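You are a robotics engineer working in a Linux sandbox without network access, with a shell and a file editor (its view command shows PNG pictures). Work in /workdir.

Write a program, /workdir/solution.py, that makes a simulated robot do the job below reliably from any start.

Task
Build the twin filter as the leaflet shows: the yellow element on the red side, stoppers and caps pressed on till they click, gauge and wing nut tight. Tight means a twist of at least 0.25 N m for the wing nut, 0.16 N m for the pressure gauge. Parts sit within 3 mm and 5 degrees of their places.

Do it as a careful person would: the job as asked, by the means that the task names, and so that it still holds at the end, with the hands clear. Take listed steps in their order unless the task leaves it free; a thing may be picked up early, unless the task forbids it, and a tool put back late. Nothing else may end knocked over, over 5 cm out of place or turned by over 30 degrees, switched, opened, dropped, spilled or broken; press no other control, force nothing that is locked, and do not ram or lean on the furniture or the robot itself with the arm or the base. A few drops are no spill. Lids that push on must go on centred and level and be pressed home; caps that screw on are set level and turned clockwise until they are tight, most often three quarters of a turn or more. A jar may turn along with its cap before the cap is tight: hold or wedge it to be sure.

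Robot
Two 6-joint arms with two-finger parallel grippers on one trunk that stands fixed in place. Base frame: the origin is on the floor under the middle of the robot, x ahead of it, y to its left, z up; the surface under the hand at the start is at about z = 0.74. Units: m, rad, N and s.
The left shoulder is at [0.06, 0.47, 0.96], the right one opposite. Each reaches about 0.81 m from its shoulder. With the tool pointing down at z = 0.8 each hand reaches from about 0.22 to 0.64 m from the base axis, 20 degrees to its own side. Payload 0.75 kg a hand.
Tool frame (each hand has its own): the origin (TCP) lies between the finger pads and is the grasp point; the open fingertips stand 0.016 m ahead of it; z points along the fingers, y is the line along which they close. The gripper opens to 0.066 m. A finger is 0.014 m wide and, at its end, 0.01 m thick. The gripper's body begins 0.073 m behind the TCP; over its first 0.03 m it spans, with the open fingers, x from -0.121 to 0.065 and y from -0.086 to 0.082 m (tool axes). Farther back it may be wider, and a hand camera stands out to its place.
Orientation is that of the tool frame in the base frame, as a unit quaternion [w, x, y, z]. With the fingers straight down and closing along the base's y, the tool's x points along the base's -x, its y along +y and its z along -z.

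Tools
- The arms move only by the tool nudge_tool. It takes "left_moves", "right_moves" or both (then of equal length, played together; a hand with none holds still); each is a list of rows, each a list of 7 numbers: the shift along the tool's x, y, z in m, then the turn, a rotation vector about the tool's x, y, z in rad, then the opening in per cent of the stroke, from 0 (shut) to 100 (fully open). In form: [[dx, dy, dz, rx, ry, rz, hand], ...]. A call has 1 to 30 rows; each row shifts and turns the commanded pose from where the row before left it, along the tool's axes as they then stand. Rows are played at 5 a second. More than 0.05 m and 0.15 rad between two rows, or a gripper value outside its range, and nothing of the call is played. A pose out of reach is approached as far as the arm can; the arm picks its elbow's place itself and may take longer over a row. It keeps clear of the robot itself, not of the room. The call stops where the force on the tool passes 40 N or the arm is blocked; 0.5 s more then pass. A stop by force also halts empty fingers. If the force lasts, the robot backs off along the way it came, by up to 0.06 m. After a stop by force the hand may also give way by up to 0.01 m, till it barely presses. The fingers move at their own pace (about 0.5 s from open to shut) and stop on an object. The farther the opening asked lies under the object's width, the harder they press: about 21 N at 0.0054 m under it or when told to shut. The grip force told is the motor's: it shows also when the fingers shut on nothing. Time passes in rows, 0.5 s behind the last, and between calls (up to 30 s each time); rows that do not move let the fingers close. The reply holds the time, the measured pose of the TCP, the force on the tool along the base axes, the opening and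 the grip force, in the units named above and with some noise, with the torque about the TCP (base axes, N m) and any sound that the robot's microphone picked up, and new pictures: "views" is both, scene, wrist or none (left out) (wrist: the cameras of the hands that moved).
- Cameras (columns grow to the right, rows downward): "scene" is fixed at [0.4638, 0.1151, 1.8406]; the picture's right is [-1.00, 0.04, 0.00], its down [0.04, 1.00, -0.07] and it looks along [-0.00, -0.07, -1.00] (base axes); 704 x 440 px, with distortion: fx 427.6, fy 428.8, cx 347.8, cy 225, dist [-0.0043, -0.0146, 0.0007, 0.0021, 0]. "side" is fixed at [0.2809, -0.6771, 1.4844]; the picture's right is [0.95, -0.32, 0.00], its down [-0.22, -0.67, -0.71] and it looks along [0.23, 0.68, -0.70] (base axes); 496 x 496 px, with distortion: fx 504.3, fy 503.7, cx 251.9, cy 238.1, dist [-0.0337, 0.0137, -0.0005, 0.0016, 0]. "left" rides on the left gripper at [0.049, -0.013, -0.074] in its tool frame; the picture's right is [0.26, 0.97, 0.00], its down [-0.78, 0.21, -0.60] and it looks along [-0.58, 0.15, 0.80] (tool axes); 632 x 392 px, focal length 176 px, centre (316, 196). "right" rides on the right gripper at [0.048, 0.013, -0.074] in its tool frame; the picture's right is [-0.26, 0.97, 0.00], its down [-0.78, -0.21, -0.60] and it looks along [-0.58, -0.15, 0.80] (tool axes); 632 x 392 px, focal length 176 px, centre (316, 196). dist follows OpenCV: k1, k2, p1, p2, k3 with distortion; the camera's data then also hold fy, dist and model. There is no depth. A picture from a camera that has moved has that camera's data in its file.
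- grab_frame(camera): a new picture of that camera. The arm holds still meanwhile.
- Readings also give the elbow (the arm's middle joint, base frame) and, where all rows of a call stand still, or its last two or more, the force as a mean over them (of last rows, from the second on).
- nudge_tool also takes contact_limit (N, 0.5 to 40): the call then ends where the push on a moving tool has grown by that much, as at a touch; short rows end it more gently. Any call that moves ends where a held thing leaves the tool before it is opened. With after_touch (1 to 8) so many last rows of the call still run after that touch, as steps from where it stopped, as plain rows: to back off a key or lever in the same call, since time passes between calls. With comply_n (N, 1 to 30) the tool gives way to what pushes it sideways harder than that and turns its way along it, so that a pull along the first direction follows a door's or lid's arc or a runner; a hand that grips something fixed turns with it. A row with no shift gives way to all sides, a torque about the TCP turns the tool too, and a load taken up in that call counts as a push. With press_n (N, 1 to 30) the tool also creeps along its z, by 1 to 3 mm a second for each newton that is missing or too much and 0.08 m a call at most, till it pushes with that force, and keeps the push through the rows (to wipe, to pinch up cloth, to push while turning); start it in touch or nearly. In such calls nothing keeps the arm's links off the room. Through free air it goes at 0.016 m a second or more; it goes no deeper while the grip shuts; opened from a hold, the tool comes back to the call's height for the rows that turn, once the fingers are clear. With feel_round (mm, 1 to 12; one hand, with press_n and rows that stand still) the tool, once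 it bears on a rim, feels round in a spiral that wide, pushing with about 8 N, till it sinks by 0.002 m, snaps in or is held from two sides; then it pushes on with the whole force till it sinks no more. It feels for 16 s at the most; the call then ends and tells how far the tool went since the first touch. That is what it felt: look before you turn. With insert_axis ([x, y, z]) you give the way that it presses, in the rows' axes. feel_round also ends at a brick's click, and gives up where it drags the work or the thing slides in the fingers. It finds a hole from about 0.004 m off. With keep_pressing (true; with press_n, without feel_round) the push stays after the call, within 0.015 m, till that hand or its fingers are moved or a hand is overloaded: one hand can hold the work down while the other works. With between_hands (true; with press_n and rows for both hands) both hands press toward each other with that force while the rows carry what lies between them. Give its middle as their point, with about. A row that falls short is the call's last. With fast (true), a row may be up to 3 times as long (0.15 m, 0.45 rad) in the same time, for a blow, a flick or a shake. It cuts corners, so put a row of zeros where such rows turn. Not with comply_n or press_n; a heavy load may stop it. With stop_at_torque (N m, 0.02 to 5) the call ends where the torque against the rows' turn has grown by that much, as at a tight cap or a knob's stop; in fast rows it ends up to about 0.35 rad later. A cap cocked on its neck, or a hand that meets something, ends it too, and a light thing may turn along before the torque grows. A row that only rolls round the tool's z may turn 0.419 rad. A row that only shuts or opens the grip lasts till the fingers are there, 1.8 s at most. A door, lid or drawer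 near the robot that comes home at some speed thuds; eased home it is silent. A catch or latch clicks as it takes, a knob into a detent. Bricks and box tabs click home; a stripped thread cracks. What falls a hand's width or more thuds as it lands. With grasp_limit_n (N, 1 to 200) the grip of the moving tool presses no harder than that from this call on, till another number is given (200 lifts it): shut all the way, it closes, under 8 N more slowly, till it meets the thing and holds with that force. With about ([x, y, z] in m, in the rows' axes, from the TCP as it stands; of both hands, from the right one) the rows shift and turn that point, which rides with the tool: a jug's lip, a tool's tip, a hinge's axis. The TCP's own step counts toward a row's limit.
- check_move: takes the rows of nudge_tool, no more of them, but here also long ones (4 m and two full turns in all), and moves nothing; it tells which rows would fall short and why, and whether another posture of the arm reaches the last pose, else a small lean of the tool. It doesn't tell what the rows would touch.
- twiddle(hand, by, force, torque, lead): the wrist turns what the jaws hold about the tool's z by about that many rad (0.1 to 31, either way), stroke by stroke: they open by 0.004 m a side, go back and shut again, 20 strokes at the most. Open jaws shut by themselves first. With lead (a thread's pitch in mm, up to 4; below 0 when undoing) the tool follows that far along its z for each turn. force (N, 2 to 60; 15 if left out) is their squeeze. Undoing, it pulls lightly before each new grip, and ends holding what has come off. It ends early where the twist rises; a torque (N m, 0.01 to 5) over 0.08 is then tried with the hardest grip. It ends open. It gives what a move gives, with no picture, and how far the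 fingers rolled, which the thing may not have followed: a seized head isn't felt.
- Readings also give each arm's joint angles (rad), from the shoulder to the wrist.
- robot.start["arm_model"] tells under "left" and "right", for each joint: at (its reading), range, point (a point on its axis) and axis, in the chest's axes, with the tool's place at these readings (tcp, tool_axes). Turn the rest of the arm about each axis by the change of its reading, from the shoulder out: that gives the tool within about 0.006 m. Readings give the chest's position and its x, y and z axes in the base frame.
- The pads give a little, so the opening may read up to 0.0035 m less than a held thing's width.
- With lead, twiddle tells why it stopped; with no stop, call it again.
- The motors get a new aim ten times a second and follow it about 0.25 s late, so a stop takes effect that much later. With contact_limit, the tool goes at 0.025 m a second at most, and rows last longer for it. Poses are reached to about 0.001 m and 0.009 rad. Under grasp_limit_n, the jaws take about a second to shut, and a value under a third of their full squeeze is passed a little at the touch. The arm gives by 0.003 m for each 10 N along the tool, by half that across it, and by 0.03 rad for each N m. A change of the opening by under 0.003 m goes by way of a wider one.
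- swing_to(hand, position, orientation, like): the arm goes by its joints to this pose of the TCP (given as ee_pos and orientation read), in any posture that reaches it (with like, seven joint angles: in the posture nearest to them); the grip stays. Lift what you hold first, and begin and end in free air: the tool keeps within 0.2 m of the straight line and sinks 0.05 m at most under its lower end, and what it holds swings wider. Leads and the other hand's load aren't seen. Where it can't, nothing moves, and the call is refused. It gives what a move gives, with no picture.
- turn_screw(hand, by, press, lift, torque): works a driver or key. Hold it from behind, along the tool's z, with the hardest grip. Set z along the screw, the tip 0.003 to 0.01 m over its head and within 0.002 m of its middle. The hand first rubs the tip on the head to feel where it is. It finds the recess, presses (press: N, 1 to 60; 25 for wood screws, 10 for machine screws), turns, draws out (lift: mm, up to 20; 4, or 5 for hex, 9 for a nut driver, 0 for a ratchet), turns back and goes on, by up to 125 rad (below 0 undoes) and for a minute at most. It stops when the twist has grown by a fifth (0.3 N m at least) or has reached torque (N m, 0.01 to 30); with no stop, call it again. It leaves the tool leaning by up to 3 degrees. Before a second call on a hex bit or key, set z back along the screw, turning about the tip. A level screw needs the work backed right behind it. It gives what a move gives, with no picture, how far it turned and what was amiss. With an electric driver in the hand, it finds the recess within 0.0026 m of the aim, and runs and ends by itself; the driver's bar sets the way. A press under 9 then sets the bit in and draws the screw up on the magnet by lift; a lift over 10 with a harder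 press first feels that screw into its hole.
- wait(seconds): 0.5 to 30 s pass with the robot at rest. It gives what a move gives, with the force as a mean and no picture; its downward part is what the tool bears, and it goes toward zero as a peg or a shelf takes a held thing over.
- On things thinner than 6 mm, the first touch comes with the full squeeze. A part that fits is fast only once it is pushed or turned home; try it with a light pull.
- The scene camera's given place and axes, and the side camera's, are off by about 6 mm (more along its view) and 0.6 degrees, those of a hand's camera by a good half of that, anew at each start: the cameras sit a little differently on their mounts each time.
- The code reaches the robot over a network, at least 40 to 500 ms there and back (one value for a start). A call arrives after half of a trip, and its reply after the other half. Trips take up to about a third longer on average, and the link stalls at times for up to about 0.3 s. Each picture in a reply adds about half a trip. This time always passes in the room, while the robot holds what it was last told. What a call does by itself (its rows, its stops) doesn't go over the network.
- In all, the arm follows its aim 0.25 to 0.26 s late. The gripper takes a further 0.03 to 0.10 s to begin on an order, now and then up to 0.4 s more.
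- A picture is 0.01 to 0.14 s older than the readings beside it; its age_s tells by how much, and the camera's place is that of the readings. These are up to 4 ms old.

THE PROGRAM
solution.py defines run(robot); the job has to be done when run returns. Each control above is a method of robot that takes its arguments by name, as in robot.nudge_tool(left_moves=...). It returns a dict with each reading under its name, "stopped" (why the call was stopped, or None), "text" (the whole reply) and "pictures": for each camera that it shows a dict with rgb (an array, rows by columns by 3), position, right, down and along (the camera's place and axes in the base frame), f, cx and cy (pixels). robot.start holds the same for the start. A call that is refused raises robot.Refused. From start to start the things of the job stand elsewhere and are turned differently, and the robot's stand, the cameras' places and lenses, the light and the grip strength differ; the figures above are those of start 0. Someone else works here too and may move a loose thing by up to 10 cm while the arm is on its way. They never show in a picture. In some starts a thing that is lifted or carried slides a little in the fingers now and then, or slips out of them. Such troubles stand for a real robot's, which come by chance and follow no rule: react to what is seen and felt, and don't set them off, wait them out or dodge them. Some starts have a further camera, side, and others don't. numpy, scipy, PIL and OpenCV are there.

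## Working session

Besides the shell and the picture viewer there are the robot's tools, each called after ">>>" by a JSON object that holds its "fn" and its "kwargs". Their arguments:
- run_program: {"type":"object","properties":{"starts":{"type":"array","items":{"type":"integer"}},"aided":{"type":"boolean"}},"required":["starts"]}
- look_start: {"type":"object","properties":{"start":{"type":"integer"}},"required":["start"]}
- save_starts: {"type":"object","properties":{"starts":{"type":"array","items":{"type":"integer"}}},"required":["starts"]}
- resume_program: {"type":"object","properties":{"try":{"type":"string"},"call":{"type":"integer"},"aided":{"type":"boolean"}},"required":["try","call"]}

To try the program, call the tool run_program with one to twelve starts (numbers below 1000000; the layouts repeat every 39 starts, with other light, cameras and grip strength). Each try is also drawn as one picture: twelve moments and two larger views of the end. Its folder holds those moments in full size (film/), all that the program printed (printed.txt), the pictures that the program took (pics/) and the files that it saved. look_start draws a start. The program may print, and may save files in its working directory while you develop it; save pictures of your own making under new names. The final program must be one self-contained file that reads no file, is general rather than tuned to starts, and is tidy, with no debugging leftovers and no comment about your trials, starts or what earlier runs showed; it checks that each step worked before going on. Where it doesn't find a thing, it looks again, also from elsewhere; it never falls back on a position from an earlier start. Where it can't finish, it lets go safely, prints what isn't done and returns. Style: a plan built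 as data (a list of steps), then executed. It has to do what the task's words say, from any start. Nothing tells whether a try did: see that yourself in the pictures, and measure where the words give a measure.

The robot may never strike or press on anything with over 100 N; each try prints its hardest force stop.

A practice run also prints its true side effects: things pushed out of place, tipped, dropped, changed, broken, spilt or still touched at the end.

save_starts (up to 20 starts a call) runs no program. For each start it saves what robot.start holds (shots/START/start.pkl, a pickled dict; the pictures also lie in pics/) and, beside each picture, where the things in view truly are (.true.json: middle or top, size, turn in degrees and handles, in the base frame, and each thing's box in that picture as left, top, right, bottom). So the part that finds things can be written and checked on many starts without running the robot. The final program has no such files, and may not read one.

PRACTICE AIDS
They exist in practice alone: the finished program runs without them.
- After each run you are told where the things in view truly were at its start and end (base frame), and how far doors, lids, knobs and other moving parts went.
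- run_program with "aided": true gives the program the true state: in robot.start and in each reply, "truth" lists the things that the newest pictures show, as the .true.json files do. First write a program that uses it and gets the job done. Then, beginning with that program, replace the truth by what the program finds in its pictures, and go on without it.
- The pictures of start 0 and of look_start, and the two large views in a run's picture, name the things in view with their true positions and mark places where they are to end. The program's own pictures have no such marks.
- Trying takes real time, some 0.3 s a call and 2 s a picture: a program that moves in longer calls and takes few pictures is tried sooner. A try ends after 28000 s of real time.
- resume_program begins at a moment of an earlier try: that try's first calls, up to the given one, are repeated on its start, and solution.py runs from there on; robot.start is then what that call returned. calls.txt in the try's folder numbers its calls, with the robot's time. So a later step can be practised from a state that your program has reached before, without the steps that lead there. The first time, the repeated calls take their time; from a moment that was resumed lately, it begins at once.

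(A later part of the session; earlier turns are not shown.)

```bash
cd /workdir; ls; wc -l src/*.py dev/*.py; ls runs | head -80
```

```text
dev
pics
runs
shots
solution.py
src
start0
tmp
   102 src/a_geometry.py
   110 src/b_shapes.py
   264 src/c_arm.py
   228 src/d_fitting.py
   175 src/e_parts.py
   124 src/f_space.py
    62 src/g_calibration.py
   113 src/h_grasps.py
   167 src/i_cell.py
   219 src/j_handling.py
    32 dev/ba.py
    23 dev/common.py
   139 dev/probe1.py
    96 dev/probe2.py
    70 dev/probe3.py
    98 dev/rig.py
    44 dev/rig2.py
    33 dev/view.py
    65 dev/x0.py
  2164 total
003_start3
005_start37
005_start9
006_start11
006_start3
006_start5
007_start11
007_start3
008_start11
008_start29
008_start3
008_start5
009_start25
009_start26
009_start33
010_start25
010_start26
010_start31
010_start33
010_start65
011_start0
011_start1
011_start2
011_start3
011_start4
011_start5
011_start6
011_start7
```

```bash
cd /workdir; cat src/a_geometry.py src/b_shapes.py src/c_arm.py
```

```text
import math
from dataclasses import dataclass, field
from functools import lru_cache

import cv2
import numpy as np
from scipy.sparse.csgraph import dijkstra
from scipy.spatial import ConvexHull
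from scipy.spatial.transform import Rotation

MM = 0.001
DEG = math.pi / 180
UP = np.array([0.0, 0.0, 1.0])
TABLE = 0.74
SIDES = ("left", "right")


# ---------------------------------------------------------------- rigid motions

def rot(vector):
    return cv2.Rodrigues(np.asarray(vector, float).reshape(3, 1))[0]


def rotvec(matrix):
    return Rotation.from_matrix(matrix).as_rotvec()


def rot_z(angle):
    c, s = math.cos(angle), math.sin(angle)
    return np.array([[c, -s, 0], [s, c, 0], [0, 0, 1]])


def frame(origin=(0, 0, 0), axes=None):
    pose = np.eye(4)
    pose[:3, 3] = origin
    if axes is not None:
        pose[:3, :3] = axes
    return pose


def inverse(pose):
    return frame(-pose[:3, :3].T @ pose[:3, 3], pose[:3, :3].T)


def apply(pose, points):
    return np.asarray(points, float) @ pose[:3, :3].T + pose[:3, 3]


def shifted(pose, shift):
    return frame(pose[:3, 3] + shift, pose[:3, :3])


def nudged(pose, twist):
    """The pose shifted by twist[:3] and turned about its own origin by twist[3:]."""
    return frame(pose[:3, 3] + twist[:3], rot(twist[3:]) @ pose[:3, :3])


def offset(start, end):
    """The twist that takes start to end, see nudged."""
    return np.r_[end[:3, 3] - start[:3, 3], rotvec(end[:3, :3] @ start[:3, :3].T)]


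def norm(vector):
    return float(np.linalg.norm(vector))


def unit(vector):
    return np.asarray(vector, float) / max(norm(vector), 1e-12)


def skew(v):
    return np.array([[0, -v[2], v[1]], [v[2], 0, -v[0]], [-v[1], v[0], 0.0]])


def lever(arm):
    """Maps a twist about one point to the same motion about a point that lies arm away."""
    matrix = np.eye(6)
    matrix[:3, 3:] = -skew(arm)
    return matrix


def turn_between(start, end):
    """The smallest turn, as a rotation vector, that takes one direction to the other."""
    axis = np.cross(start, end)
    return unit(axis) * math.atan2(norm(axis), float(np.dot(start, end)))


def wrap(angle, period=2 * math.pi):
    return (angle + period / 2) % period - period / 2


def heading(vector):
    return math.atan2(vector[1], vector[0])


def tilt(pose):
    return math.acos(max(-1.0, min(1.0, pose[2, 2])))


def spread(shift, turn):
    """The covariance of a twist, from standard deviations in mm and degrees."""
    return np.diag(np.r_[np.broadcast_to(shift, 3) * MM, np.broadcast_to(turn, 3) * DEG] ** 2)
from a_geometry import *  #dev


# ---------------------------------------------------------------- shapes

class Shape:
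    """A body of upright round and convex pieces. Sizes are given in mm.

    rounds: (x, y, radius, bore radius, bottom, top); slabs: (outline, bottom, top), the
    outline counter-clockwise; marks: polylines that show as edges but hide nothing;
    lumps: corner lists of convex pieces that hide but show no edges.
    """

    def __init__(self, rounds=(), slabs=(), marks=(), lumps=(), pitch=3.0):
        self.rounds = np.array(rounds, float).reshape(-1, 6) * MM
        self.slabs = [(np.array(outline, float) * MM, low * MM, high * MM) for outline, low, high in slabs]
        self.pitch = pitch * MM
        lines, circles = [np.array(mark, float) * MM for mark in marks], []
        for outline, low, high in self.slabs:
            loop = np.vstack([outline, outline[:1]])
            lines += [np.c_[loop, np.full(len(loop), z)] for z in (low, high)]
            lines += [np.array([[x, y, low], [x, y, high]]) for x, y in outline if high - low > 2 * self.pitch]
        for x, y, radius, bore, low, high in self.rounds:
            heights = (low, high) if high - low > 1.5 * MM else (high,)
            circles += [(x, y, r, z) for r in (radius, bore) if r > 0 for z in heights]
        samples = [self.along(a, b) for line in lines for a, b in zip(line, line[1:])]
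        samples += [self.around(*circle) for circle in circles]
        self.points = np.vstack([points for points, _ in samples])
        self.tangents = np.vstack([tangents for _, tangents in samples])
        self.low, self.high = self.points.min(0), self.points.max(0)
        self.middle = (self.low + self.high) / 2
        self.reach = float(np.linalg.norm(self.points - self.middle, axis=1).max())
        self.lumps = [np.array(lump, float) * MM for lump in lumps]
        hulls = [np.unique(ConvexHull(lump).equations.round(7), axis=0) for lump in self.lumps]
        self.planes = [self.faces(*slab) for slab in self.slabs] + [(hull[:, :3], -hull[:, 3]) for hull in hulls]

    def along(self, start, end):
        count = max(1, int(norm(end - start) / self.pitch / 1.5))
        share = (np.arange(count)[:, None] + 0.5) / count
        return start + share * (end - start), np.tile(unit(end - start), (count, 1))

    def around(self, x, y, radius, z):
        count = max(12, int(2 * math.pi * radius / self.pitch))
        angle = np.arange(count) * 2 * math.pi / count
        cos, sin = np.cos(angle), np.sin(angle)
        return np.c_[x + radius * cos, y + radius * sin, np.full(count, z)], np.c_[-sin, cos, 0 * cos]

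    @staticmethod
    def faces(outline, low, high):
        side = np.roll(outline, -1, 0) - outline
        normals = np.c_[side[:, 1], -side[:, 0], np.zeros(len(side))] / np.linalg.norm(side, axis=1)[:, None]
        return np.vstack([normals, UP, -UP]), np.r_[(normals[:, :2] * outline).sum(1), high, -low]

    def edges(self, eye):
        """Points and tangents of all edges, the round pieces' outlines from this eye included."""
        points, tangents = [self.points], [self.tangents]
        for x, y, radius, _, low, high in self.rounds:
            if high - low < 3.5 * MM:
                continue
            away = eye[:2] - (x, y)
            half = math.acos(min(1.0, radius / max(norm(away), 1e-6)))
            for angle in (heading(away) - half, heading(away) + half):
                foot = np.array([x + radius * math.cos(angle), y + radius * math.sin(angle), low])
                line = self.along(foot, foot + UP * (high - low))
                points.append(line[0])
                tangents.append(line[1])
        return np.vstack(points), np.vstack(tangents)

    def hides(self, points, eye, grow=-0.3 * MM):
        """Which of the points the body, grown by that much, hides from the eye."""
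        ray = eye - points
        ray = np.where(np.abs(ray) < 1e-9, 1e-9, ray)
        hidden = np.zeros(len(points), bool)
        for normals, limits in self.planes:
            rate = ray @ normals.T
            step = (limits + grow - points @ normals.T) / np.where(np.abs(rate) < 1e-12, 1e-12, rate)
            enter = np.where(rate < 0, step, 0).max(1).clip(0)
            hidden |= np.where(rate >= 0, step, 1).min(1) > enter
        if len(self.rounds):
            x, y, radius, bore, low, high = self.rounds.T[:, :, None]
            dx, dy = points[:, 0] - x, points[:, 1] - y
            flat = ray[:, 0] ** 2 + ray[:, 1] ** 2
            nearest = -(dx * ray[:, 0] + dy * ray[:, 1]) / flat
            miss = (dx ** 2 + dy ** 2) / flat - nearest ** 2
            outer = np.sqrt(((radius + grow) ** 2 / flat - miss).clip(0))
            inner = np.sqrt((((bore > 0) * (bore - grow).clip(0)) ** 2 / flat - miss).clip(0))
            bottom, top = (low - grow - points[:, 2]) / ray[:, 2], (high + grow - points[:, 2]) / ray[:, 2]
            enter = np.maximum(np.minimum(bottom, top), nearest - outer).clip(0)
            leave = np.minimum(np.maximum(bottom, top), nearest + outer).clip(None, 1)
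            hidden |= ((leave > enter) & ((enter < nearest - inner) | (leave > nearest + inner))).any(0)
        return hidden

    def distance(self, points):
        """How far each point lies from the body, bores counted as filled; below 0 inside."""
        best = np.full(len(points), 1.0)
        for normals, limits in self.planes:
            best = np.minimum(best, (points @ normals.T - limits).max(1))
        for x, y, radius, _, low, high in self.rounds:
            side = np.hypot(points[:, 0] - x, points[:, 1] - y) - radius
            end = np.maximum(low - points[:, 2], points[:, 2] - high)
            best = np.minimum(best, np.hypot(side.clip(0), end.clip(0)) + np.maximum(side, end).clip(None, 0))
        return best


def box(x0, x1, y0, y1, corner=0.0):
    if not corner:
        return [(x0, y0), (x1, y0), (x1, y1), (x0, y1)]
    c = corner
    return [(x0 + c, y0), (x1 - c, y0), (x1, y0 + c), (x1, y1 - c),
            (x1 - c, y1), (x0 + c, y1), (x0, y1 - c), (x0, y0 + c)]
from b_shapes import *  #dev


# ---------------------------------------------------------------- the arms

SHOULDER = np.array([0.06, 0.47, 0.0])
UPPER_ARM = np.array([0.0596, 0.0, 0.3])
FOREARM = 0.3
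HAND = 0.1997
STROKE = 0.066
JOINT_LOW = np.array([-2.9, -1.7, 0.42, -2.9, 0.1, -2.97])
JOINT_HIGH = np.array([2.9, 1.17, 2.95, 2.9, 2.14, 2.97])
STIFFNESS = np.array([43.0, 265.0, 227.0, 10.0, 37.0, 10.4])
LINK_WEIGHTS = (7.8, 10.9, 11.3)
ROW_SHIFT, ROW_TURN, MOST_ROWS = 0.045, 0.14, 30


class Trouble(Exception):
    """A step did not go as planned; it may be tried again."""


class Lost(Trouble):
    """Things may no longer be where they were thought to be."""


def turns(axis, angles):
    """A stack of rotations about one of the coordinate axes."""
    cos, sin = np.cos(angles), np.sin(angles)
    a, b = (axis + 1) % 3, (axis + 2) % 3
    stack = np.zeros(np.shape(angles) + (3, 3))
    stack[..., axis, axis] = 1
    stack[..., a, a], stack[..., a, b], stack[..., b, a], stack[..., b, b] = cos, -sin, sin, cos
    return stack


def frames(origins, axes):
    origins = np.asarray(origins, float)
    stack = np.zeros(np.broadcast_shapes(origins.shape[:-1], axes.shape[:-2]) + (4, 4))
    stack[..., :3, :3], stack[..., :3, 3], stack[..., 3, 3] = axes, origins, 1
    return stack


def pointing(azimuth, lean):
    """Tool axes for fingers that point down, leaning towards the azimuth, and close level."""
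    return turns(2, azimuth) @ np.diag([-1.0, 1.0, -1.0]) @ turns(1, -np.asarray(lean, float))


class Linkage:
    """The geometry of one arm. Joint vectors and poses may come in stacks."""

    def __init__(self, root):
        self.root, self.shoulder = root, root[:3, 3]

    def links(self, joints):
        """Elbow, wrist, tool pose and the six joint axes."""
        chain, axes = self.root[:3, :3], []
        for index, axis in enumerate((2, 1, 1, 2, 1, 2)):
            chain = chain @ turns(axis, joints[..., index])
            axes.append(chain[..., axis])
            if index == 1:
                elbow = self.shoulder + chain @ UPPER_ARM
        wrist = elbow + FOREARM * axes[3]
        return elbow, wrist, frames(wrist + HAND * axes[5], chain), np.stack(axes, -2)

    def forward(self, joints):
        return self.links(joints)[2]

    def inverse(self, poses):
        """Joint angles for tool poses, elbow up; a wrist out of reach gives a straight elbow."""
        poses = inverse(self.root) @ poses
        x, y, z = np.moveaxis(poses[..., :3, 3] - HAND * poses[..., :3, 2], -1, 0)
        upper, kink = norm(UPPER_ARM), math.atan2(UPPER_ARM[0], UPPER_ARM[2])
        bend = np.arccos(((x * x + y * y + z * z - upper ** 2 - FOREARM ** 2) / (2 * upper * FOREARM)).clip(-1, 1))
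        waist = np.arctan2(y, x)
        lift = np.arctan2(np.hypot(x, y), z) - np.arctan2(FOREARM * np.sin(bend), upper + FOREARM * np.cos(bend))
        rest = np.swapaxes(turns(2, waist) @ turns(1, lift + bend), -1, -2) @ poses[..., :3, :3]
        return np.stack([waist, lift - kink, bend + kink, np.arctan2(rest[..., 1, 2], rest[..., 0, 2]),
                         np.arccos(rest[..., 2, 2].clip(-1, 1)), np.arctan2(rest[..., 2, 1], -rest[..., 2, 0])], -1)

    def jacobian(self, joints):
        """The tool's twist for each joint's turn, one joint a column."""
        elbow, wrist, tool, axes = self.links(joints)
        pivots = np.array([self.shoulder, self.shoulder, elbow, wrist, wrist, wrist])
        return np.c_[np.cross(axes, tool[:3, 3] - pivots), axes].T

    def burden(self, joints):
        """The torque of the arm's own weight on each joint."""
        elbow, wrist, tool, axes = self.links(joints)
        pivots = np.array([self.shoulder, self.shoulder, elbow, wrist, wrist, wrist])
        centres = (0.24 * self.shoulder + 0.76 * elbow, (elbow + wrist) / 2, apply(tool, (-0.01, 0, -0.11)))
        torque = np.zeros(6)
        for centre, weight, carriers in zip(centres, LINK_WEIGHTS, (2, 3, 6)):
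            torque[:carriers] -= weight * np.cross(axes, centre - pivots)[:carriers, 2]
        return torque


class Play:
    """Learns how far each joint's command has to lead the joint, for sag and for friction.

    The lead is: drift + sag * load + sense * (friction + growth * |load|). A Kalman filter keeps
    these terms, and with them the error of the commanded pose, which the robot does not tell.
    """

    def __init__(self):
        drift, sag = [0, 0, 5e-3, 0, 0, 0], [0, -0.5, -0.5, -0.1, -0.1, 0]
        friction, growth = [3.5e-3, 12e-3, 4e-3, 3.5e-3, 4.5e-3, 3.5e-3], [0, 0.25, 0.3, 0.1, 0.1, 0]
        self.terms = np.r_[drift, sag, friction, growth]
        doubt = np.r_[[0.002] * 3, [0.01] * 3, [3e-3] * 6, [0.2] * 6, 1e-3, 4e-3, 3e-3, [1.5e-3] * 3, [0.1] * 6]
        self.cov = np.diag(doubt ** 2)

    @staticmethod
    def basis(load, sense):
        return np.hstack([np.eye(6), np.diag(load), np.diag(sense), np.diag(sense * np.abs(load))])

    def lead(self, load, sense):
        return self.basis(load, sense) @ self.terms

    def forget_command(self):
        self.cov[:6], self.cov[:, :6] = 0, 0
        self.cov[:6, :6] = spread(5, 1)

    def sure(self):
        return np.trace(self.cov[:3, :3]) < (6 * MM) ** 2

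    def learn(self, lead, load, sense, travel, jacobian):
        """Takes in the lead seen after a free move; gives the twist by which the command is off."""
        self.cov[6:12, 6:12] += np.eye(6) * 3e-3 ** 2 * min(1.0, 0.02 + norm(travel))
        basis = self.basis(load, sense)
        rows = np.hstack([-np.linalg.inv(jacobian), basis])
        scatter = np.where(np.abs(travel) > 2e-3, 2e-3, 6e-3)
        gain = self.cov @ rows.T @ np.linalg.inv(rows @ self.cov @ rows.T + np.diag(scatter ** 2))
        change = gain @ (lead - basis @ self.terms)
        self.cov -= gain @ rows @ self.cov
        self.terms += change[6:]
        return change[:6]


class Arm:
    """Moves one arm along joint paths. Joints and poses are the true ones: readings plus offsets."""

    def __init__(self, robot, side):
        self.robot, self.side = robot, side
        sign = 1 if side == "left" else -1
        self.linkage = self.nominal = Linkage(frame(np.round(robot.start["chest position"], 2) + SHOULDER * (1, sign, 1)))
        self.signs = np.array([-sign, 1, 1, -sign, 1, -sign])
        right, down = np.array([0.256 * sign, 0.9667, 0]), np.array([-0.7757, 0.2056 * sign, -0.5966])
        axes = Rotation.from_matrix(np.array([right, down, np.cross(right, down)]).T).as_matrix()
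        self.mount = frame((0.0486, -0.013 * sign, -0.074), axes)
        self.offsets, self.sense, self.play = np.zeros(6), np.zeros(6), Play()
        self.jaws, self.heard = STROKE, []
        self.part = self.held = self.grasp = None
        self.take(robot.start)
        self.command = self.nominal.forward(self.read)

    def take(self, reply):
        self.reply = reply
        self.read = np.array(reply[self.side + "_joint angles"])[[0, 1, 3, 4, 5, 6]] * self.signs
        self.opening = reply[self.side + "_opening"]
        self.heard += [line for line in reply["text"].lower().splitlines() if line.startswith("heard")]

    @property
    def joints(self):
        return self.read + self.offsets

    @property
    def pose(self):
        return self.linkage.forward(self.joints)

    def solve(self, poses):
        return self.linkage.inverse(poses)

    def room(self, joints):
        """How far the joints are from the nearest end of their ranges; below 0 out of reach."""
        read = joints - self.offsets
        return np.minimum(np.minimum(read - JOINT_LOW, JOINT_HIGH - read).min(-1), joints[..., 2] - JOINT_LOW[2])

    def aim(self, joints, sense):
        """The joint command under which the arm comes to rest at these joints."""
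        return joints - self.offsets + self.play.lead(self.linkage.burden(joints) / STIFFNESS, sense)

    def lag(self):
        """How far each joint stands behind its command, beyond its play."""
        return self.nominal.inverse(self.command) - self.aim(self.joints, self.sense)

    def send(self, aims, views="none", **options):
        """Plays joint commands as rows of tool moves; a stop ends them with Trouble."""
        poses, last = [], self.command
        for goal in self.nominal.forward(np.array(aims)):
            twist = offset(last, goal)
            count = math.ceil(max(norm(twist[:3]) / ROW_SHIFT, norm(twist[3:]) / ROW_TURN, 1e-3))
            poses += [nudged(last, twist * (index + 1) / count) for index in range(count)]
            last = goal
        while poses:
            rows = []
            for pose in poses[:MOST_ROWS]:
                step, self.command = inverse(self.command) @ pose, pose
                rows.append([*map(float, step[:3, 3]), *map(float, rotvec(step[:3, :3])), 100 * self.jaws / STROKE])
            poses = poses[MOST_ROWS:]
            self.take(self.robot.nudge_tool(**{self.side + "_moves": rows}, views=views, **options))
            if "out of reach" in self.reply["text"] and not self.reply["stopped"]:
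                self.command = self.nominal.forward(self.aim(self.joints, self.sense))
                self.play.forget_command()
            if self.reply["stopped"]:
                self.command, self.sense = self.nominal.forward(self.read), np.zeros(6)
                self.play.forget_command()
                raise Lost(f"the {self.side} arm was stopped: {self.reply['stopped']}")

    def follow(self, path, wrench=None, free=True, **options):
        """Goes through the joint waypoints, taking up each joint's play before it turns back.

        A wrench (force and torque about the TCP) is what the tool is to exert meanwhile.
        """
        start = here = self.joints
        aims = []
        for index, goal in enumerate(path):
            sense = np.where(np.abs(goal - here) > 1e-3, np.sign(goal - here), self.sense)
            if index == 0 and norm(sense - self.sense) > 0 and len(path) > 1:
                aims.append(self.aim(here, sense))
            self.sense, here = sense, goal
            aims.append(self.aim(goal, sense))
            if wrench is not None:
                aims[-1] += self.linkage.jacobian(goal).T @ wrench / STIFFNESS
        self.send(aims + aims[-1:] * 2, **options)
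        if free and wrench is None and (np.abs(self.lag()).max() < 0.06 or not self.play.sure()):
            aimed, reach = self.nominal.inverse(self.command), self.command[:3, 3] - self.nominal.shoulder
            twist = self.play.learn(aimed - self.read, self.linkage.burden(self.joints) / STIFFNESS, self.sense,
                                    self.joints - start, lever(-reach) @ self.nominal.jacobian(aimed))
            self.command = nudged(self.command, lever(reach) @ twist)

    def line(self, goal, pitch=0.01, start=None):
        """Joint waypoints for a straight move of the tool."""
        start = self.pose if start is None else start
        twist = offset(start, goal)
        count = math.ceil(max(norm(twist[:3]), 0.15 * norm(twist[3:]), 1e-6) / pitch)
        return self.solve(np.array([nudged(start, twist * (index + 1) / count) for index in range(count)]))

    def glide(self, goal, pitch=0.01, **options):
        path = self.line(goal, pitch)
        if self.room(path).min() < -0.06:
            raise Trouble(f"the {self.side} arm cannot reach that far")
        self.follow(path, **options)

    def lift(self, rise):
        """Goes straight up, as far as the arm can."""
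        path = self.line(shifted(self.pose, UP * rise))
        path = path[np.cumprod(self.room(path) > min(-0.03, self.room(self.joints))).astype(bool)]
        if len(path):
            self.follow(path)

    def settle(self, goal, within=0.8 * MM, point=(0, 0, 0), tries=6):
        """Corrects the pose till that point of the tool is where it should be; gives the miss."""
        for attempt in range(tries + 1):
            miss = norm(apply(goal, point) - apply(self.pose, point))
            if attempt == tries or (miss < within and norm(offset(self.pose, goal)[3:]) < 0.6 * DEG):
                return miss
            self.glide(goal)

    def stay(self, rows=1, **options):
        self.send([self.nominal.inverse(self.command)] * rows, **options)

    def grip(self, width, **options):
        """Opens or shuts the jaws where the arm stands and waits till they are there."""
        self.jaws = min(max(width, 0.0), STROKE)
        self.stay(3, **options)
```

```bash
cd /workdir; cat src/d_fitting.py src/e_parts.py
```

```text
from c_arm import *  #dev


# ---------------------------------------------------------------- pictures and edge fitting

class Picture:
    """One camera picture, made a plain pinhole view, with its edge maps."""

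    BINS = 8

    def __init__(self, data):
        self.rgb = np.ascontiguousarray(data["rgb"])
        self.focal = np.array([data["f"], data.get("fy", data["f"])], float)
        self.centre = np.array([data["cx"], data["cy"]], float) - 0.5
        if "dist" in data:
            matrix = np.array([[self.focal[0], 0, self.centre[0]], [0, self.focal[1], self.centre[1]], [0, 0, 1]])
            self.rgb = cv2.undistort(self.rgb, matrix, np.array(data["dist"], float))
        axes = np.array([data["right"], data["down"], data["along"]], float).T
        self.pose = frame(data["position"], Rotation.from_matrix(axes).as_matrix())
        self.height, self.width = self.rgb.shape[:2]
        self.blind = np.zeros((self.height, self.width), bool)
        self.tones = self.to_tones(self.rgb)
        self.maps = {}

    @staticmethod
    def to_tones(rgb):
        """Brightness and two colour differences, scaled so that like steps count alike."""
        red, green, blue = np.moveaxis(np.sqrt(rgb.astype(np.float32) + 12) * 16, -1, 0)
        tones = np.dstack([(red + green + blue) / 3, (red - green) * 0.8, (red + green - 2 * blue) * 0.4])
        return cv2.GaussianBlur(tones, (0, 0), 0.6)

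    def pixels(self, local):
        """Pixels of points given in the camera's own frame."""
        return local[..., :2] / local[..., 2:].clip(5 * MM) * self.focal + self.centre

    def project(self, points):
        return self.pixels(apply(inverse(self.pose), points))

    def rays(self, pixels):
        flat = (np.asarray(pixels, float) - self.centre) / self.focal
        return np.concatenate([flat, np.ones(flat.shape[:-1] + (1,))], -1) @ self.pose[:3, :3].T

    def on_level(self, pixels, z):
        rays = self.rays(pixels)
        return self.pose[:3, 3] + rays * (z - self.pose[2, 3]) / rays[..., 2:].clip(None, -1e-3)

    def shows(self, pixels, margin=3):
        column, row = np.round(pixels).astype(int).T
        inside = (column >= margin) & (column < self.width - margin) & (row >= margin) & (row < self.height - margin)
        return inside & ~self.blind[row.clip(0, self.height - 1), column.clip(0, self.width - 1)]

    def sample(self, maps, pixels, layers):
        """The maps' values at the pixels, each from its own layer."""
        column = (pixels[..., 0] + 0.5).astype(int).clip(0, self.width - 1)
        row = (pixels[..., 1] + 0.5).astype(int).clip(0, self.height - 1)
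        return maps[layers, row, column]

    def direction(self, normals):
        return np.round(np.arctan2(normals[:, 1], normals[:, 0]) / math.pi * self.BINS).astype(int) % self.BINS

    def edge_map(self, slack):
        """For each edge direction, how well an edge within slack pixels agrees with it."""
        if not self.maps:
            gx, gy = (cv2.Sobel(self.tones, cv2.CV_32F, *order, scale=1 / 8) for order in ((1, 0), (0, 1)))
            xx, yy, xy = (gx * gx).sum(2), (gy * gy).sum(2), (gx * gy).sum(2)
            power = np.hypot(xx - yy, 2 * xy)
            local = cv2.blur(power, (7, 7))
            strength = power / (power + 0.7 * local + 9) * ~self.blind
            self.maps[0] = np.array([
                strength * (((xx - yy) * math.cos(a) + 2 * xy * math.sin(a)) / (power + 1e-6)).clip(0) ** 3
                for a in np.arange(self.BINS) * 2 * math.pi / self.BINS], np.float32)
        if slack not in self.maps:
            kernel = cv2.getStructuringElement(cv2.MORPH_ELLIPSE, (2 * slack + 1,) * 2)
            wide = np.array([cv2.GaussianBlur(cv2.dilate(m, kernel), (0, 0), 0.6 * slack) for m in self.maps[0]])
            self.maps[slack] = wide - 0.5 * np.array([cv2.blur(m, (25, 25)) for m in wide])
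        return self.maps[slack]

    def edge_peaks(self, pixels, normals, span):
        """Offsets and weights of the edges that cross each normal within span pixels."""
        steps = np.arange(-span - 1, span + 1.01, 0.5)
        line = pixels[:, None] + steps[:, None] * normals[:, None]
        across = normals[:, None, ::-1] * (1, -1)
        profile = sum(cv2.remap(self.tones, (line + side * across).astype(np.float32), None, cv2.INTER_LINEAR,
                                borderMode=cv2.BORDER_REPLICATE) for side in (-1, 0, 1)) / 3
        slope = np.linalg.norm(profile[:, 2:] - profile[:, :-2], axis=2)
        before, here, after = slope[:, :-2], slope[:, 1:-1], slope[:, 2:]
        bend = (2 * here - before - after).clip(1e-6)
        offsets = steps[2:-2] + 0.25 * ((after - before) / bend).clip(-1, 1)
        weights = here ** 2 / (here ** 2 + 25 + 0.1 * slope.max(1, keepdims=True) ** 2)
        weights = weights * ((here > before) & (here >= after))
        best = np.argsort(-weights, axis=1)[:, :4]
        return np.take_along_axis(offsets, best, 1), np.take_along_axis(weights, best, 1)


@dataclass
class Fit:
    """A fitted pose, its covariance, the share of edge points found and how many were in view."""
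    pose: np.ndarray
    cov: np.ndarray
    score: float
    count: int
    surprise: float = 0.0

    def merit(self):
        return (self.score - 0.3) * math.sqrt(self.count) - 0.03 * self.surprise


def visible_edges(picture, shape, pose, others=()):
    """The shape's edge points (turned, about its origin) in sight, with their pixels and normals."""
    eye = picture.pose[:3, 3]
    local_eye = apply(inverse(pose), eye)
    points, tangents = shape.edges(local_eye)
    to_camera = inverse(picture.pose) @ pose
    seen = apply(to_camera, points)
    pixels = picture.pixels(seen)
    keep = np.flatnonzero((seen[:, 2] > 0.015) & picture.shows(pixels))
    keep = keep[~shape.hides(points[keep], local_eye)]
    for other, other_pose in others:
        back = inverse(other_pose)
        keep = keep[~other.hides(apply(back @ pose, points[keep]), apply(back, eye), 1.0 * MM)]
    flow = picture.pixels(apply(to_camera, points[keep] + tangents[keep] * MM)) - pixels[keep]
    normals = flow[:, ::-1] * (1, -1) / np.linalg.norm(flow, axis=1, keepdims=True).clip(1e-9)
    return points[keep] @ pose[:3, :3].T, pixels[keep], normals, keep


def pixel_rates(picture, pose, arms):
    """How the pixels of points at arms from the pose's origin move with a twist: (n, 2, 6)."""
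    axes = picture.pose[:3, :3]
    local = (arms + pose[:3, 3] - picture.pose[:3, 3]) @ axes
    depth = local[:, 2, None, None]
    shift = (axes.T[:2] - (local[:, :2, None] / depth) * axes.T[2]) / depth * picture.focal[:, None]
    return np.concatenate([shift, np.cross(arms[:, None], shift)], 2)


def refine(pictures, shape, pose, prior, cov, others=(), blurs=(2.5, 1.5, 0.9, 0.6)):
    """Pulls the shape's edges onto the pictures' edges, held by a prior pose with covariance."""
    stiffness = np.linalg.inv(cov)
    firmness, score, count = stiffness, 0.0, 0
    for blur in blurs:
        rows, offsets, weights = [], [], []
        for picture in pictures:
            arms, pixels, normals, _ = visible_edges(picture, shape, pose, others)
            if len(arms):
                rows.append(np.einsum("ni,nij->nj", normals, pixel_rates(picture, pose, arms)))
                peaks = picture.edge_peaks(pixels, normals, math.ceil(2 * blur + 1))
                offsets.append(peaks[0])
                weights.append(peaks[1])
        if sum(map(len, rows)) < 8:
            return Fit(pose, cov, 0.0, 0)
        rows, offsets, weights = np.vstack(rows), np.vstack(offsets), np.vstack(weights)
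        count, twist, pull = len(rows), np.zeros(6), offset(pose, prior)
        trust = min(1.0, math.sqrt(60 / count)) / max(blur, 0.8) ** 2
        for _ in range(4):
            match = weights * np.exp(-0.5 * ((offsets - (rows @ twist)[:, None]) / blur) ** 2)
            share = match / (match.sum(1, keepdims=True) + 0.2)
            firmness = stiffness + trust * (rows.T * share.sum(1)) @ rows
            twist = np.linalg.solve(firmness, trust * rows.T @ (share * offsets).sum(1) + stiffness @ pull)
        score = float((weights * np.exp(-0.5 * (offsets - (rows @ twist)[:, None]) ** 2 / 0.8)).max(1).mean())
        pose = nudged(pose, twist)
    error = offset(prior, pose)
    return Fit(pose, np.linalg.inv(firmness), score, count, float(error @ stiffness @ error))


def likely_poses(picture, shape, prior, cov, others=(), keep=4, tries=1500):
    """Tries many poses around the prior against the edge maps; gives the best that differ."""
    arms, _, normals, _ = visible_edges(picture, shape, prior, others)
    if len(arms) < 8:
        return [prior]
    rng = np.random.default_rng(len(arms))
    chosen = rng.permutation(len(arms))[:160]
    arms, bins = arms[chosen], picture.direction(normals[chosen])
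    root, axes = np.linalg.cholesky(cov), picture.pose[:3, :3]
    origin = prior[:3, 3] - picture.pose[:3, 3]

    def rate(draws, slack):
        twists = draws @ root.T
        turns = Rotation.from_rotvec(twists[:, 3:]).as_matrix()
        local = arms @ (turns.transpose(0, 2, 1) @ axes) + ((origin + twists[:, :3]) @ axes)[:, None]
        pixels = picture.pixels(local)
        return picture.sample(picture.edge_map(slack), pixels, bins).mean(1) - 0.003 * (draws ** 2).sum(1), pixels

    rates = pixel_rates(picture, prior, arms) @ root
    gains, ways = np.linalg.eigh(np.einsum("nij,nik->jk", rates, rates) / len(arms))
    draws = np.vstack([np.zeros(6), rng.normal(size=(tries, 6))])
    for slack, jitter in ((3, 2.5), (3, 1.5), (1, 0.8)):
        best = draws[np.argsort(-rate(draws, slack)[0])[:40]]
        steps = np.minimum(0.5, jitter / np.sqrt(gains.clip(1e-9))) / 1.5
        draws = np.vstack([best, np.repeat(best, 12, 0) + (rng.normal(size=(len(best) * 12, 6)) * steps) @ ways.T])
    scores, pixels = rate(draws, 1)
    found = []
    for index in np.argsort(-scores)[:200]:
        if all(np.abs(pixels[index] - pixels[other]).mean() > 1.5 for other in found):
            found.append(index)
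            if len(found) == keep:
                break
    return [nudged(prior, root @ draws[index]) for index in found]


def locate(picture, shape, prior, cov, others=(), keep=3, tries=1500):
    """The best fit of the shape near the prior pose."""
    starts = likely_poses(picture, shape, prior, cov, others, keep, tries)
    return max((refine([picture], shape, start, prior, cov, others) for start in starts), key=Fit.merit)


def track(picture, shape, pose, close, wide, others):
    """The fit close to the pose, or one from the wider prior where that is clearly better."""
    near, far = locate(picture, shape, pose, close, others, 2, 500), locate(picture, shape, pose, wide, others, 3, 1500)
    return (far, True) if far.score > near.score + 0.08 else (near, False)


def scan(picture, shape, area, yaws=(-math.pi, math.pi), keep=6):
    """Finds a large upright thing on the table anywhere in the area (x0, x1, y0, y1)."""
    spots = np.mgrid[area[0]:area[1]:0.012, area[2]:area[3]:0.012, TABLE:TABLE + 1].reshape(3, -1).T
    edges, axes, best = picture.edge_map(3), picture.pose[:3, :3], []
    local = ((spots - picture.pose[:3, 3]) @ axes).astype(np.float32)
    for yaw in np.arange(*yaws, 0.012 / shape.reach):
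        arms, _, normals, _ = visible_edges(picture, shape, frame(spots.mean(0), rot_z(yaw)))
        chosen = np.linspace(0, len(arms) - 1, min(len(arms), 90)).astype(int)
        pixels = picture.pixels(local[:, None] + (arms[chosen] @ axes).astype(np.float32))
        scores = picture.sample(edges, pixels, picture.direction(normals[chosen])).mean(1)
        best += [(scores[index], frame(spots[index], rot_z(yaw))) for index in np.argsort(-scores)[:2]]
    poses = []
    for _, pose in sorted(best, key=lambda entry: -entry[0]):
        apart = [offset(pose, other) for other in poses]
        if len(poses) < keep and all(norm(twist[:3]) + shape.reach * norm(twist[3:]) > 0.03 for twist in apart):
            poses.append(pose)
    fits = [locate(picture, shape, pose, spread((8, 8, 10), (0.6, 0.6, 3)), keep=2, tries=500) for pose in poses]
    return max(fits, key=Fit.merit)
from d_fitting import *  #dev


# ---------------------------------------------------------------- the things of the job

def base_shape():
    rounds = [(0, 17.8, 3.6, 0, 29.8, 184.4), (0, -36, 11.6, 5.6, 29.8, 41.3)]
    marks = [[(x, -55.7, z) for x, z in ((-44.8, 11.9), (44.8, 11.9), (44.8, 24.2), (-44.8, 24.2), (-44.8, 11.9))]]
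    rim = [(0, 70), (69.4, 70), (69.4, 61.2), (76.8, 61.2), (76.8, 70), (111.7, 70), (122, 59.7), (122, 45.7),
           (113.2, 45.7), (113.2, 38.3), (122, 38.3), (122, 0)]
    for side in (-1, 1):
        rounds += [(58 * side, 17.8, *sizes) for sizes in ((20.7, 0, 29.8, 43.7), (18, 0, 46, 46), (7, 0, 46, 65.7))]
        rounds += [(82 * side, -36, *sizes) for sizes in ((15.7, 0, 29.8, 32.2), (7.05, 0, 32.2, 43.9), (5.5, 4, 46.3, 46.3))]
        marks += [[(x * side, y * half, 8) for x, y in rim] for half in (-1, 1)]
    plate = [(x, y, z) for x, y in box(-122, 122, -70, 70, 10.3) for z in (0, 7.6)]
    return Shape(rounds, [(box(-104.5, 104.5, -55.7, 51.8), 9.8, 29.8)], marks, [plate])


def board_shapes():
    """The two wooden boards that are fixed to the table beside the base."""
    posts = [(x, y, radius, bore, 8.8, 20.8) for x in (-45, 45) for y, radius, bore in ((30, 18.9, 0), (-45, 12.9, 8))]
    rests = [(box(x - 19, x + 19, y - 1.9, y + 1.9), 8.8, 14.8) for x in (-45, 45) for y in (10.5, 49.5)]
    pegs = [(-45, -35, 11.9, 5.1, 8.8, 20), (45, -35, 3, 0, 8.8, 15.2)]
    rails = [(box(x - 4.7, x + 4.7, 15, 64.6), 8.8, 18) for x in (-45, 45)]
    return (Shape(posts, [(box(-84.7, 84.7, -69.7, 69.7), 0.5, 8.8)] + rests),
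            Shape(pegs, [(box(-94.9, 94.9, -69.7, 69.7), 0.5, 8.8)] + rails))


def leaflet_shape():
    sheet = [(-208, 0, 4), (208, 0, 4), (208, 149, 261), (-208, 149, 261)]
    return Shape(marks=[sheet + sheet[:1]], lumps=[sheet + [(x, y, 0) for x in (-208, 208) for y in (0, 160)]], pitch=6)


@lru_cache(None)
def finger_shape(half_mm):
    """Both fingers, as they hide things from the hand's camera."""
    blade = [(8, 0, 16), (-1, 0, 16), (8, 2, 16), (-1, 2, 16), (19, 5, -37), (19, 23, -37), (-23, 6, -50),
             (-23, 25, -50), (19, 7, -58), (19, 25, -58), (-21, 7, -58), (-21, 25, -58)]
    knuckle = [(x, y, z) for x, z in ((19, -36), (27, -41), (30, -49), (27, -56), (19, -58)) for y in (5.5, 25)]
    root = [(x, y, z) for x in (-20, 20) for y in (7, 25) for z in (-58, -73)]
    lumps = [[(x, side * (half_mm + y), z) for x, y, z in lump] for lump in (blade, knuckle, root) for side in (-1, 1)]
    rail = [(x, y, z) for x in (-25, 22) for y in (-100, 100) for z in (-69, -90)]
    return Shape(marks=[[(8, half_mm, 16), (-1, half_mm, 16)]], lumps=lumps + [rail])


def circle(radius, z, x=0.0):
    angles = np.linspace(0, 2 * math.pi, max(12, int(1.5 * radius)) + 1)
    return [(x + radius * math.cos(angle), radius * math.sin(angle), z) for angle in angles]


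def turned(*pieces, bands=(), pitch=2.0):
    """A round part from its pieces (radius, bore, bottom, top) and the bands (radius, z) round it."""
    return Shape([(0, 0, *piece) for piece in pieces], marks=[circle(*band) for band in bands], pitch=pitch)


def nut_shape():
    wing = [(8, 2.9), (13.1, 4.4), (23.6, 14.2), (23.8, 23.8), (19.2, 27), (11.1, 21.9), (7.6, 13)]
    marks = [[(side * x, y, z) for x, z in wing] for side in (-1, 1) for y in (-2.45, 2.45)]
    marks += [[(side * x, y, z) for y in (-2.45, 2.45)] for side in (-1, 1) for x, z in wing[2:6]]
    lumps = [[(side * x, y, z) for x, z in wing for y in (-2.45, 2.45)] for side in (-1, 1)]
    return Shape([(0, 0, 8.7, 4.4, 0.7, 12.9)], marks=marks, lumps=lumps, pitch=1.5)


def yoke_shape():
    holes = [circle(radius, z, x) for x, radius in ((-58.1, 5.85), (0, 4.75), (58.1, 5.85)) for z in (0.4, 11.6)]
    return Shape(slabs=[(box(-75, 75, -12.9, 12.9), 0.4, 11.6)], marks=holes, pitch=2.0)


@dataclass(frozen=True)
class Grip:
    """A way to hold a part: its width there and how low the fingertips reach on it, in mm.

    With cant, the hand comes tipped sideways and the part rights itself between the pads.
    """
    width: float
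    tips: float
    along: float = 0.0
    azimuth: float = 0.0
    cant: float = 0.0
    cost: float = 0.0


@dataclass(frozen=True, eq=False)
class Kind:
    """A sort of part. Its origin lies under its middle as it stands; sizes are in mm.

    rests are the tilts about its x, in degrees, at which it can lie on a level surface.
    """
    name: str
    shape: Shape
    height: float
    grips: tuple
    rests: tuple
    count: int = 1
    round: bool = True
    reversible: bool = False


BASE, BOARDS, LEAFLET = base_shape(), board_shapes(), leaflet_shape()
BOARD_TOP = 9 * MM
CAP_SHAPE = turned((11.87, 0, 0.7, 17.2), pitch=1.5)
ELEMENT_SHAPE = turned((16.7, 7.6, 0.5, 74.9), bands=((16.7, 5.5), (16.7, 70.4)))
ELEMENT_GRIPS = (Grip(34, 53), Grip(34, 35, cost=0.6))

GAUGE = Kind("pressure gauge", turned((4.75, 0, 0.8, 8.9), (7.7, 0, 8.9, 17.6), (20, 0, 17.6, 33.7), (17.84, 0, 35, 35)),
             35, (Grip(40, 20),), (0, 48, 90, 180))
RED_CAP = Kind("red port cap", CAP_SHAPE, 18, (Grip(24, 4.5),), (0, 90, 180))
BLUE_CAP = Kind("blue port cap", CAP_SHAPE, 18, (Grip(24, 4.5),), (0, 90, 180))
RING = Kind("seal ring", turned((26.75, 21.8, 0.8, 4.6)), 5, (Grip(54, 0.6),), (0,), count=2, reversible=True)
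YELLOW_ELEMENT = Kind("yellow filter element", ELEMENT_SHAPE, 75, ELEMENT_GRIPS, (0, 90, 180))
WHITE_ELEMENT = Kind("white filter element", ELEMENT_SHAPE, 75, ELEMENT_GRIPS, (0, 90, 180))
STOPPER = Kind("green stopper", turned((7.1, 0, 1, 10.5), (15.96, 0, 10.5, 13.5), (7.64, 0, 13.5, 26.5), pitch=1.5),
               27, (Grip(16, 15.5), Grip(32, 6, cost=2)), (0, 46, 123, 180), count=2)
TUBE = Kind("polished tube", turned((24.8, 22.2, 1.2, 114.9), bands=((25.45, 23.3), (25.45, 81.8)), pitch=2.5),
            115, (Grip(50, 92), Grip(50, 60, cost=0.6)), (0, 90), count=2)
LID = Kind("tube lid", turned((21.35, 0, 2.5, 8.6), (26.25, 0, 8.6, 20.2), (4.7, 0, 20.2, 28.7)),
           30, (Grip(53, 8.5),), (0, 90, 157), count=2)
YOKE_GRIPS = (Grip(26, 2), Grip(26, 2, 18, cost=0.7), Grip(26, 2, -18, cost=0.7),
              Grip(26, 5, cant=10 * DEG, cost=3), Grip(26, 5, cant=-10 * DEG, cost=3))
YOKE = Kind("blue yoke", yoke_shape(), 12, YOKE_GRIPS, (0, 90), round=False, reversible=True)
NUT = Kind("wing nut", nut_shape(), 27, (Grip(48, 14, azimuth=math.pi / 2), Grip(18, 5, cost=0.3)), (0, 90, 180),
           round=False)
KINDS = (YOKE, RED_CAP, BLUE_CAP, YELLOW_ELEMENT, WHITE_ELEMENT, LID, GAUGE, STOPPER, TUBE, RING, NUT)


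@dataclass(eq=False)
class Part:
    """One part as it is known: loose on the table, or fitted, with its pose on the base."""
    kind: Kind
    pose: np.ndarray
    cov: np.ndarray = None
    on_base: np.ndarray = None

    @property
    def middle(self):
        return apply(self.pose, self.kind.shape.middle)


@dataclass(frozen=True)
class Step:
    """One step of the leaflet: a part, where its origin goes on the base and how it is put on.

    mouths are the heights over that place at which the part may catch on its way down, and rest the
    height at which it stops by itself, all in mm. onto is the kind of part that it sits on, where
    that is not the base; twist is the least twist of a screwed part.
    """
    name: str
    kind: Kind
    place: tuple
    way: str
    mouths: tuple
    rest: float = 0.0
    onto: Kind = None
    twist: float = 0.0

    @property
    def seat(self):
        return frame(np.array(self.place) * MM)


SEATS = (("red", -58), ("blue", 58))
PLAN = [
    Step("screw in the pressure gauge", GAUGE, (0, -36, 32.3), "screw", (9,), 5.3, twist=0.16),
    Step("press the red cap on the red port", RED_CAP, (-82, -36, 32.5), "press", (14,), 1.5),
    Step("press the blue cap on the blue port", BLUE_CAP, (82, -36, 32.5), "press", (14,), 1.5),
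    *[Step(f"lay a seal ring on the {side} side", RING, (x, 17.8, 29.8), "lay", (39, 16), 2) for side, x in SEATS],
    Step("set the yellow element on the red side", YELLOW_ELEMENT, (-58, 17.8, 46), "lay", (22.5,)),
    Step("set the white element on the blue side", WHITE_ELEMENT, (58, 17.8, 46), "lay", (22.5,)),
    Step("press a stopper into the yellow element", STOPPER, (-58, 17.8, 111), "press", (10,), 1, YELLOW_ELEMENT),
    Step("press a stopper into the white element", STOPPER, (58, 17.8, 111), "press", (10,), 1, WHITE_ELEMENT),
    *[Step(f"set a tube on the {side} side", TUBE, (x, 17.8, 34.8), "lay", (103, 11)) for side, x in SEATS],
    *[Step(f"put a lid on the {side} side", LID, (x, 17.8, 141.8), "lay", (8,), onto=TUBE) for side, x in SEATS],
    Step("lay the yoke over the rod and the lids", YOKE, (0, 17.8, 161.8), "lay", (22.6, 8.7)),
    Step("screw on the wing nut", NUT, (0, 17.8, 173.8), "screw", (10.6,), 7.5, twist=0.25),
]
```

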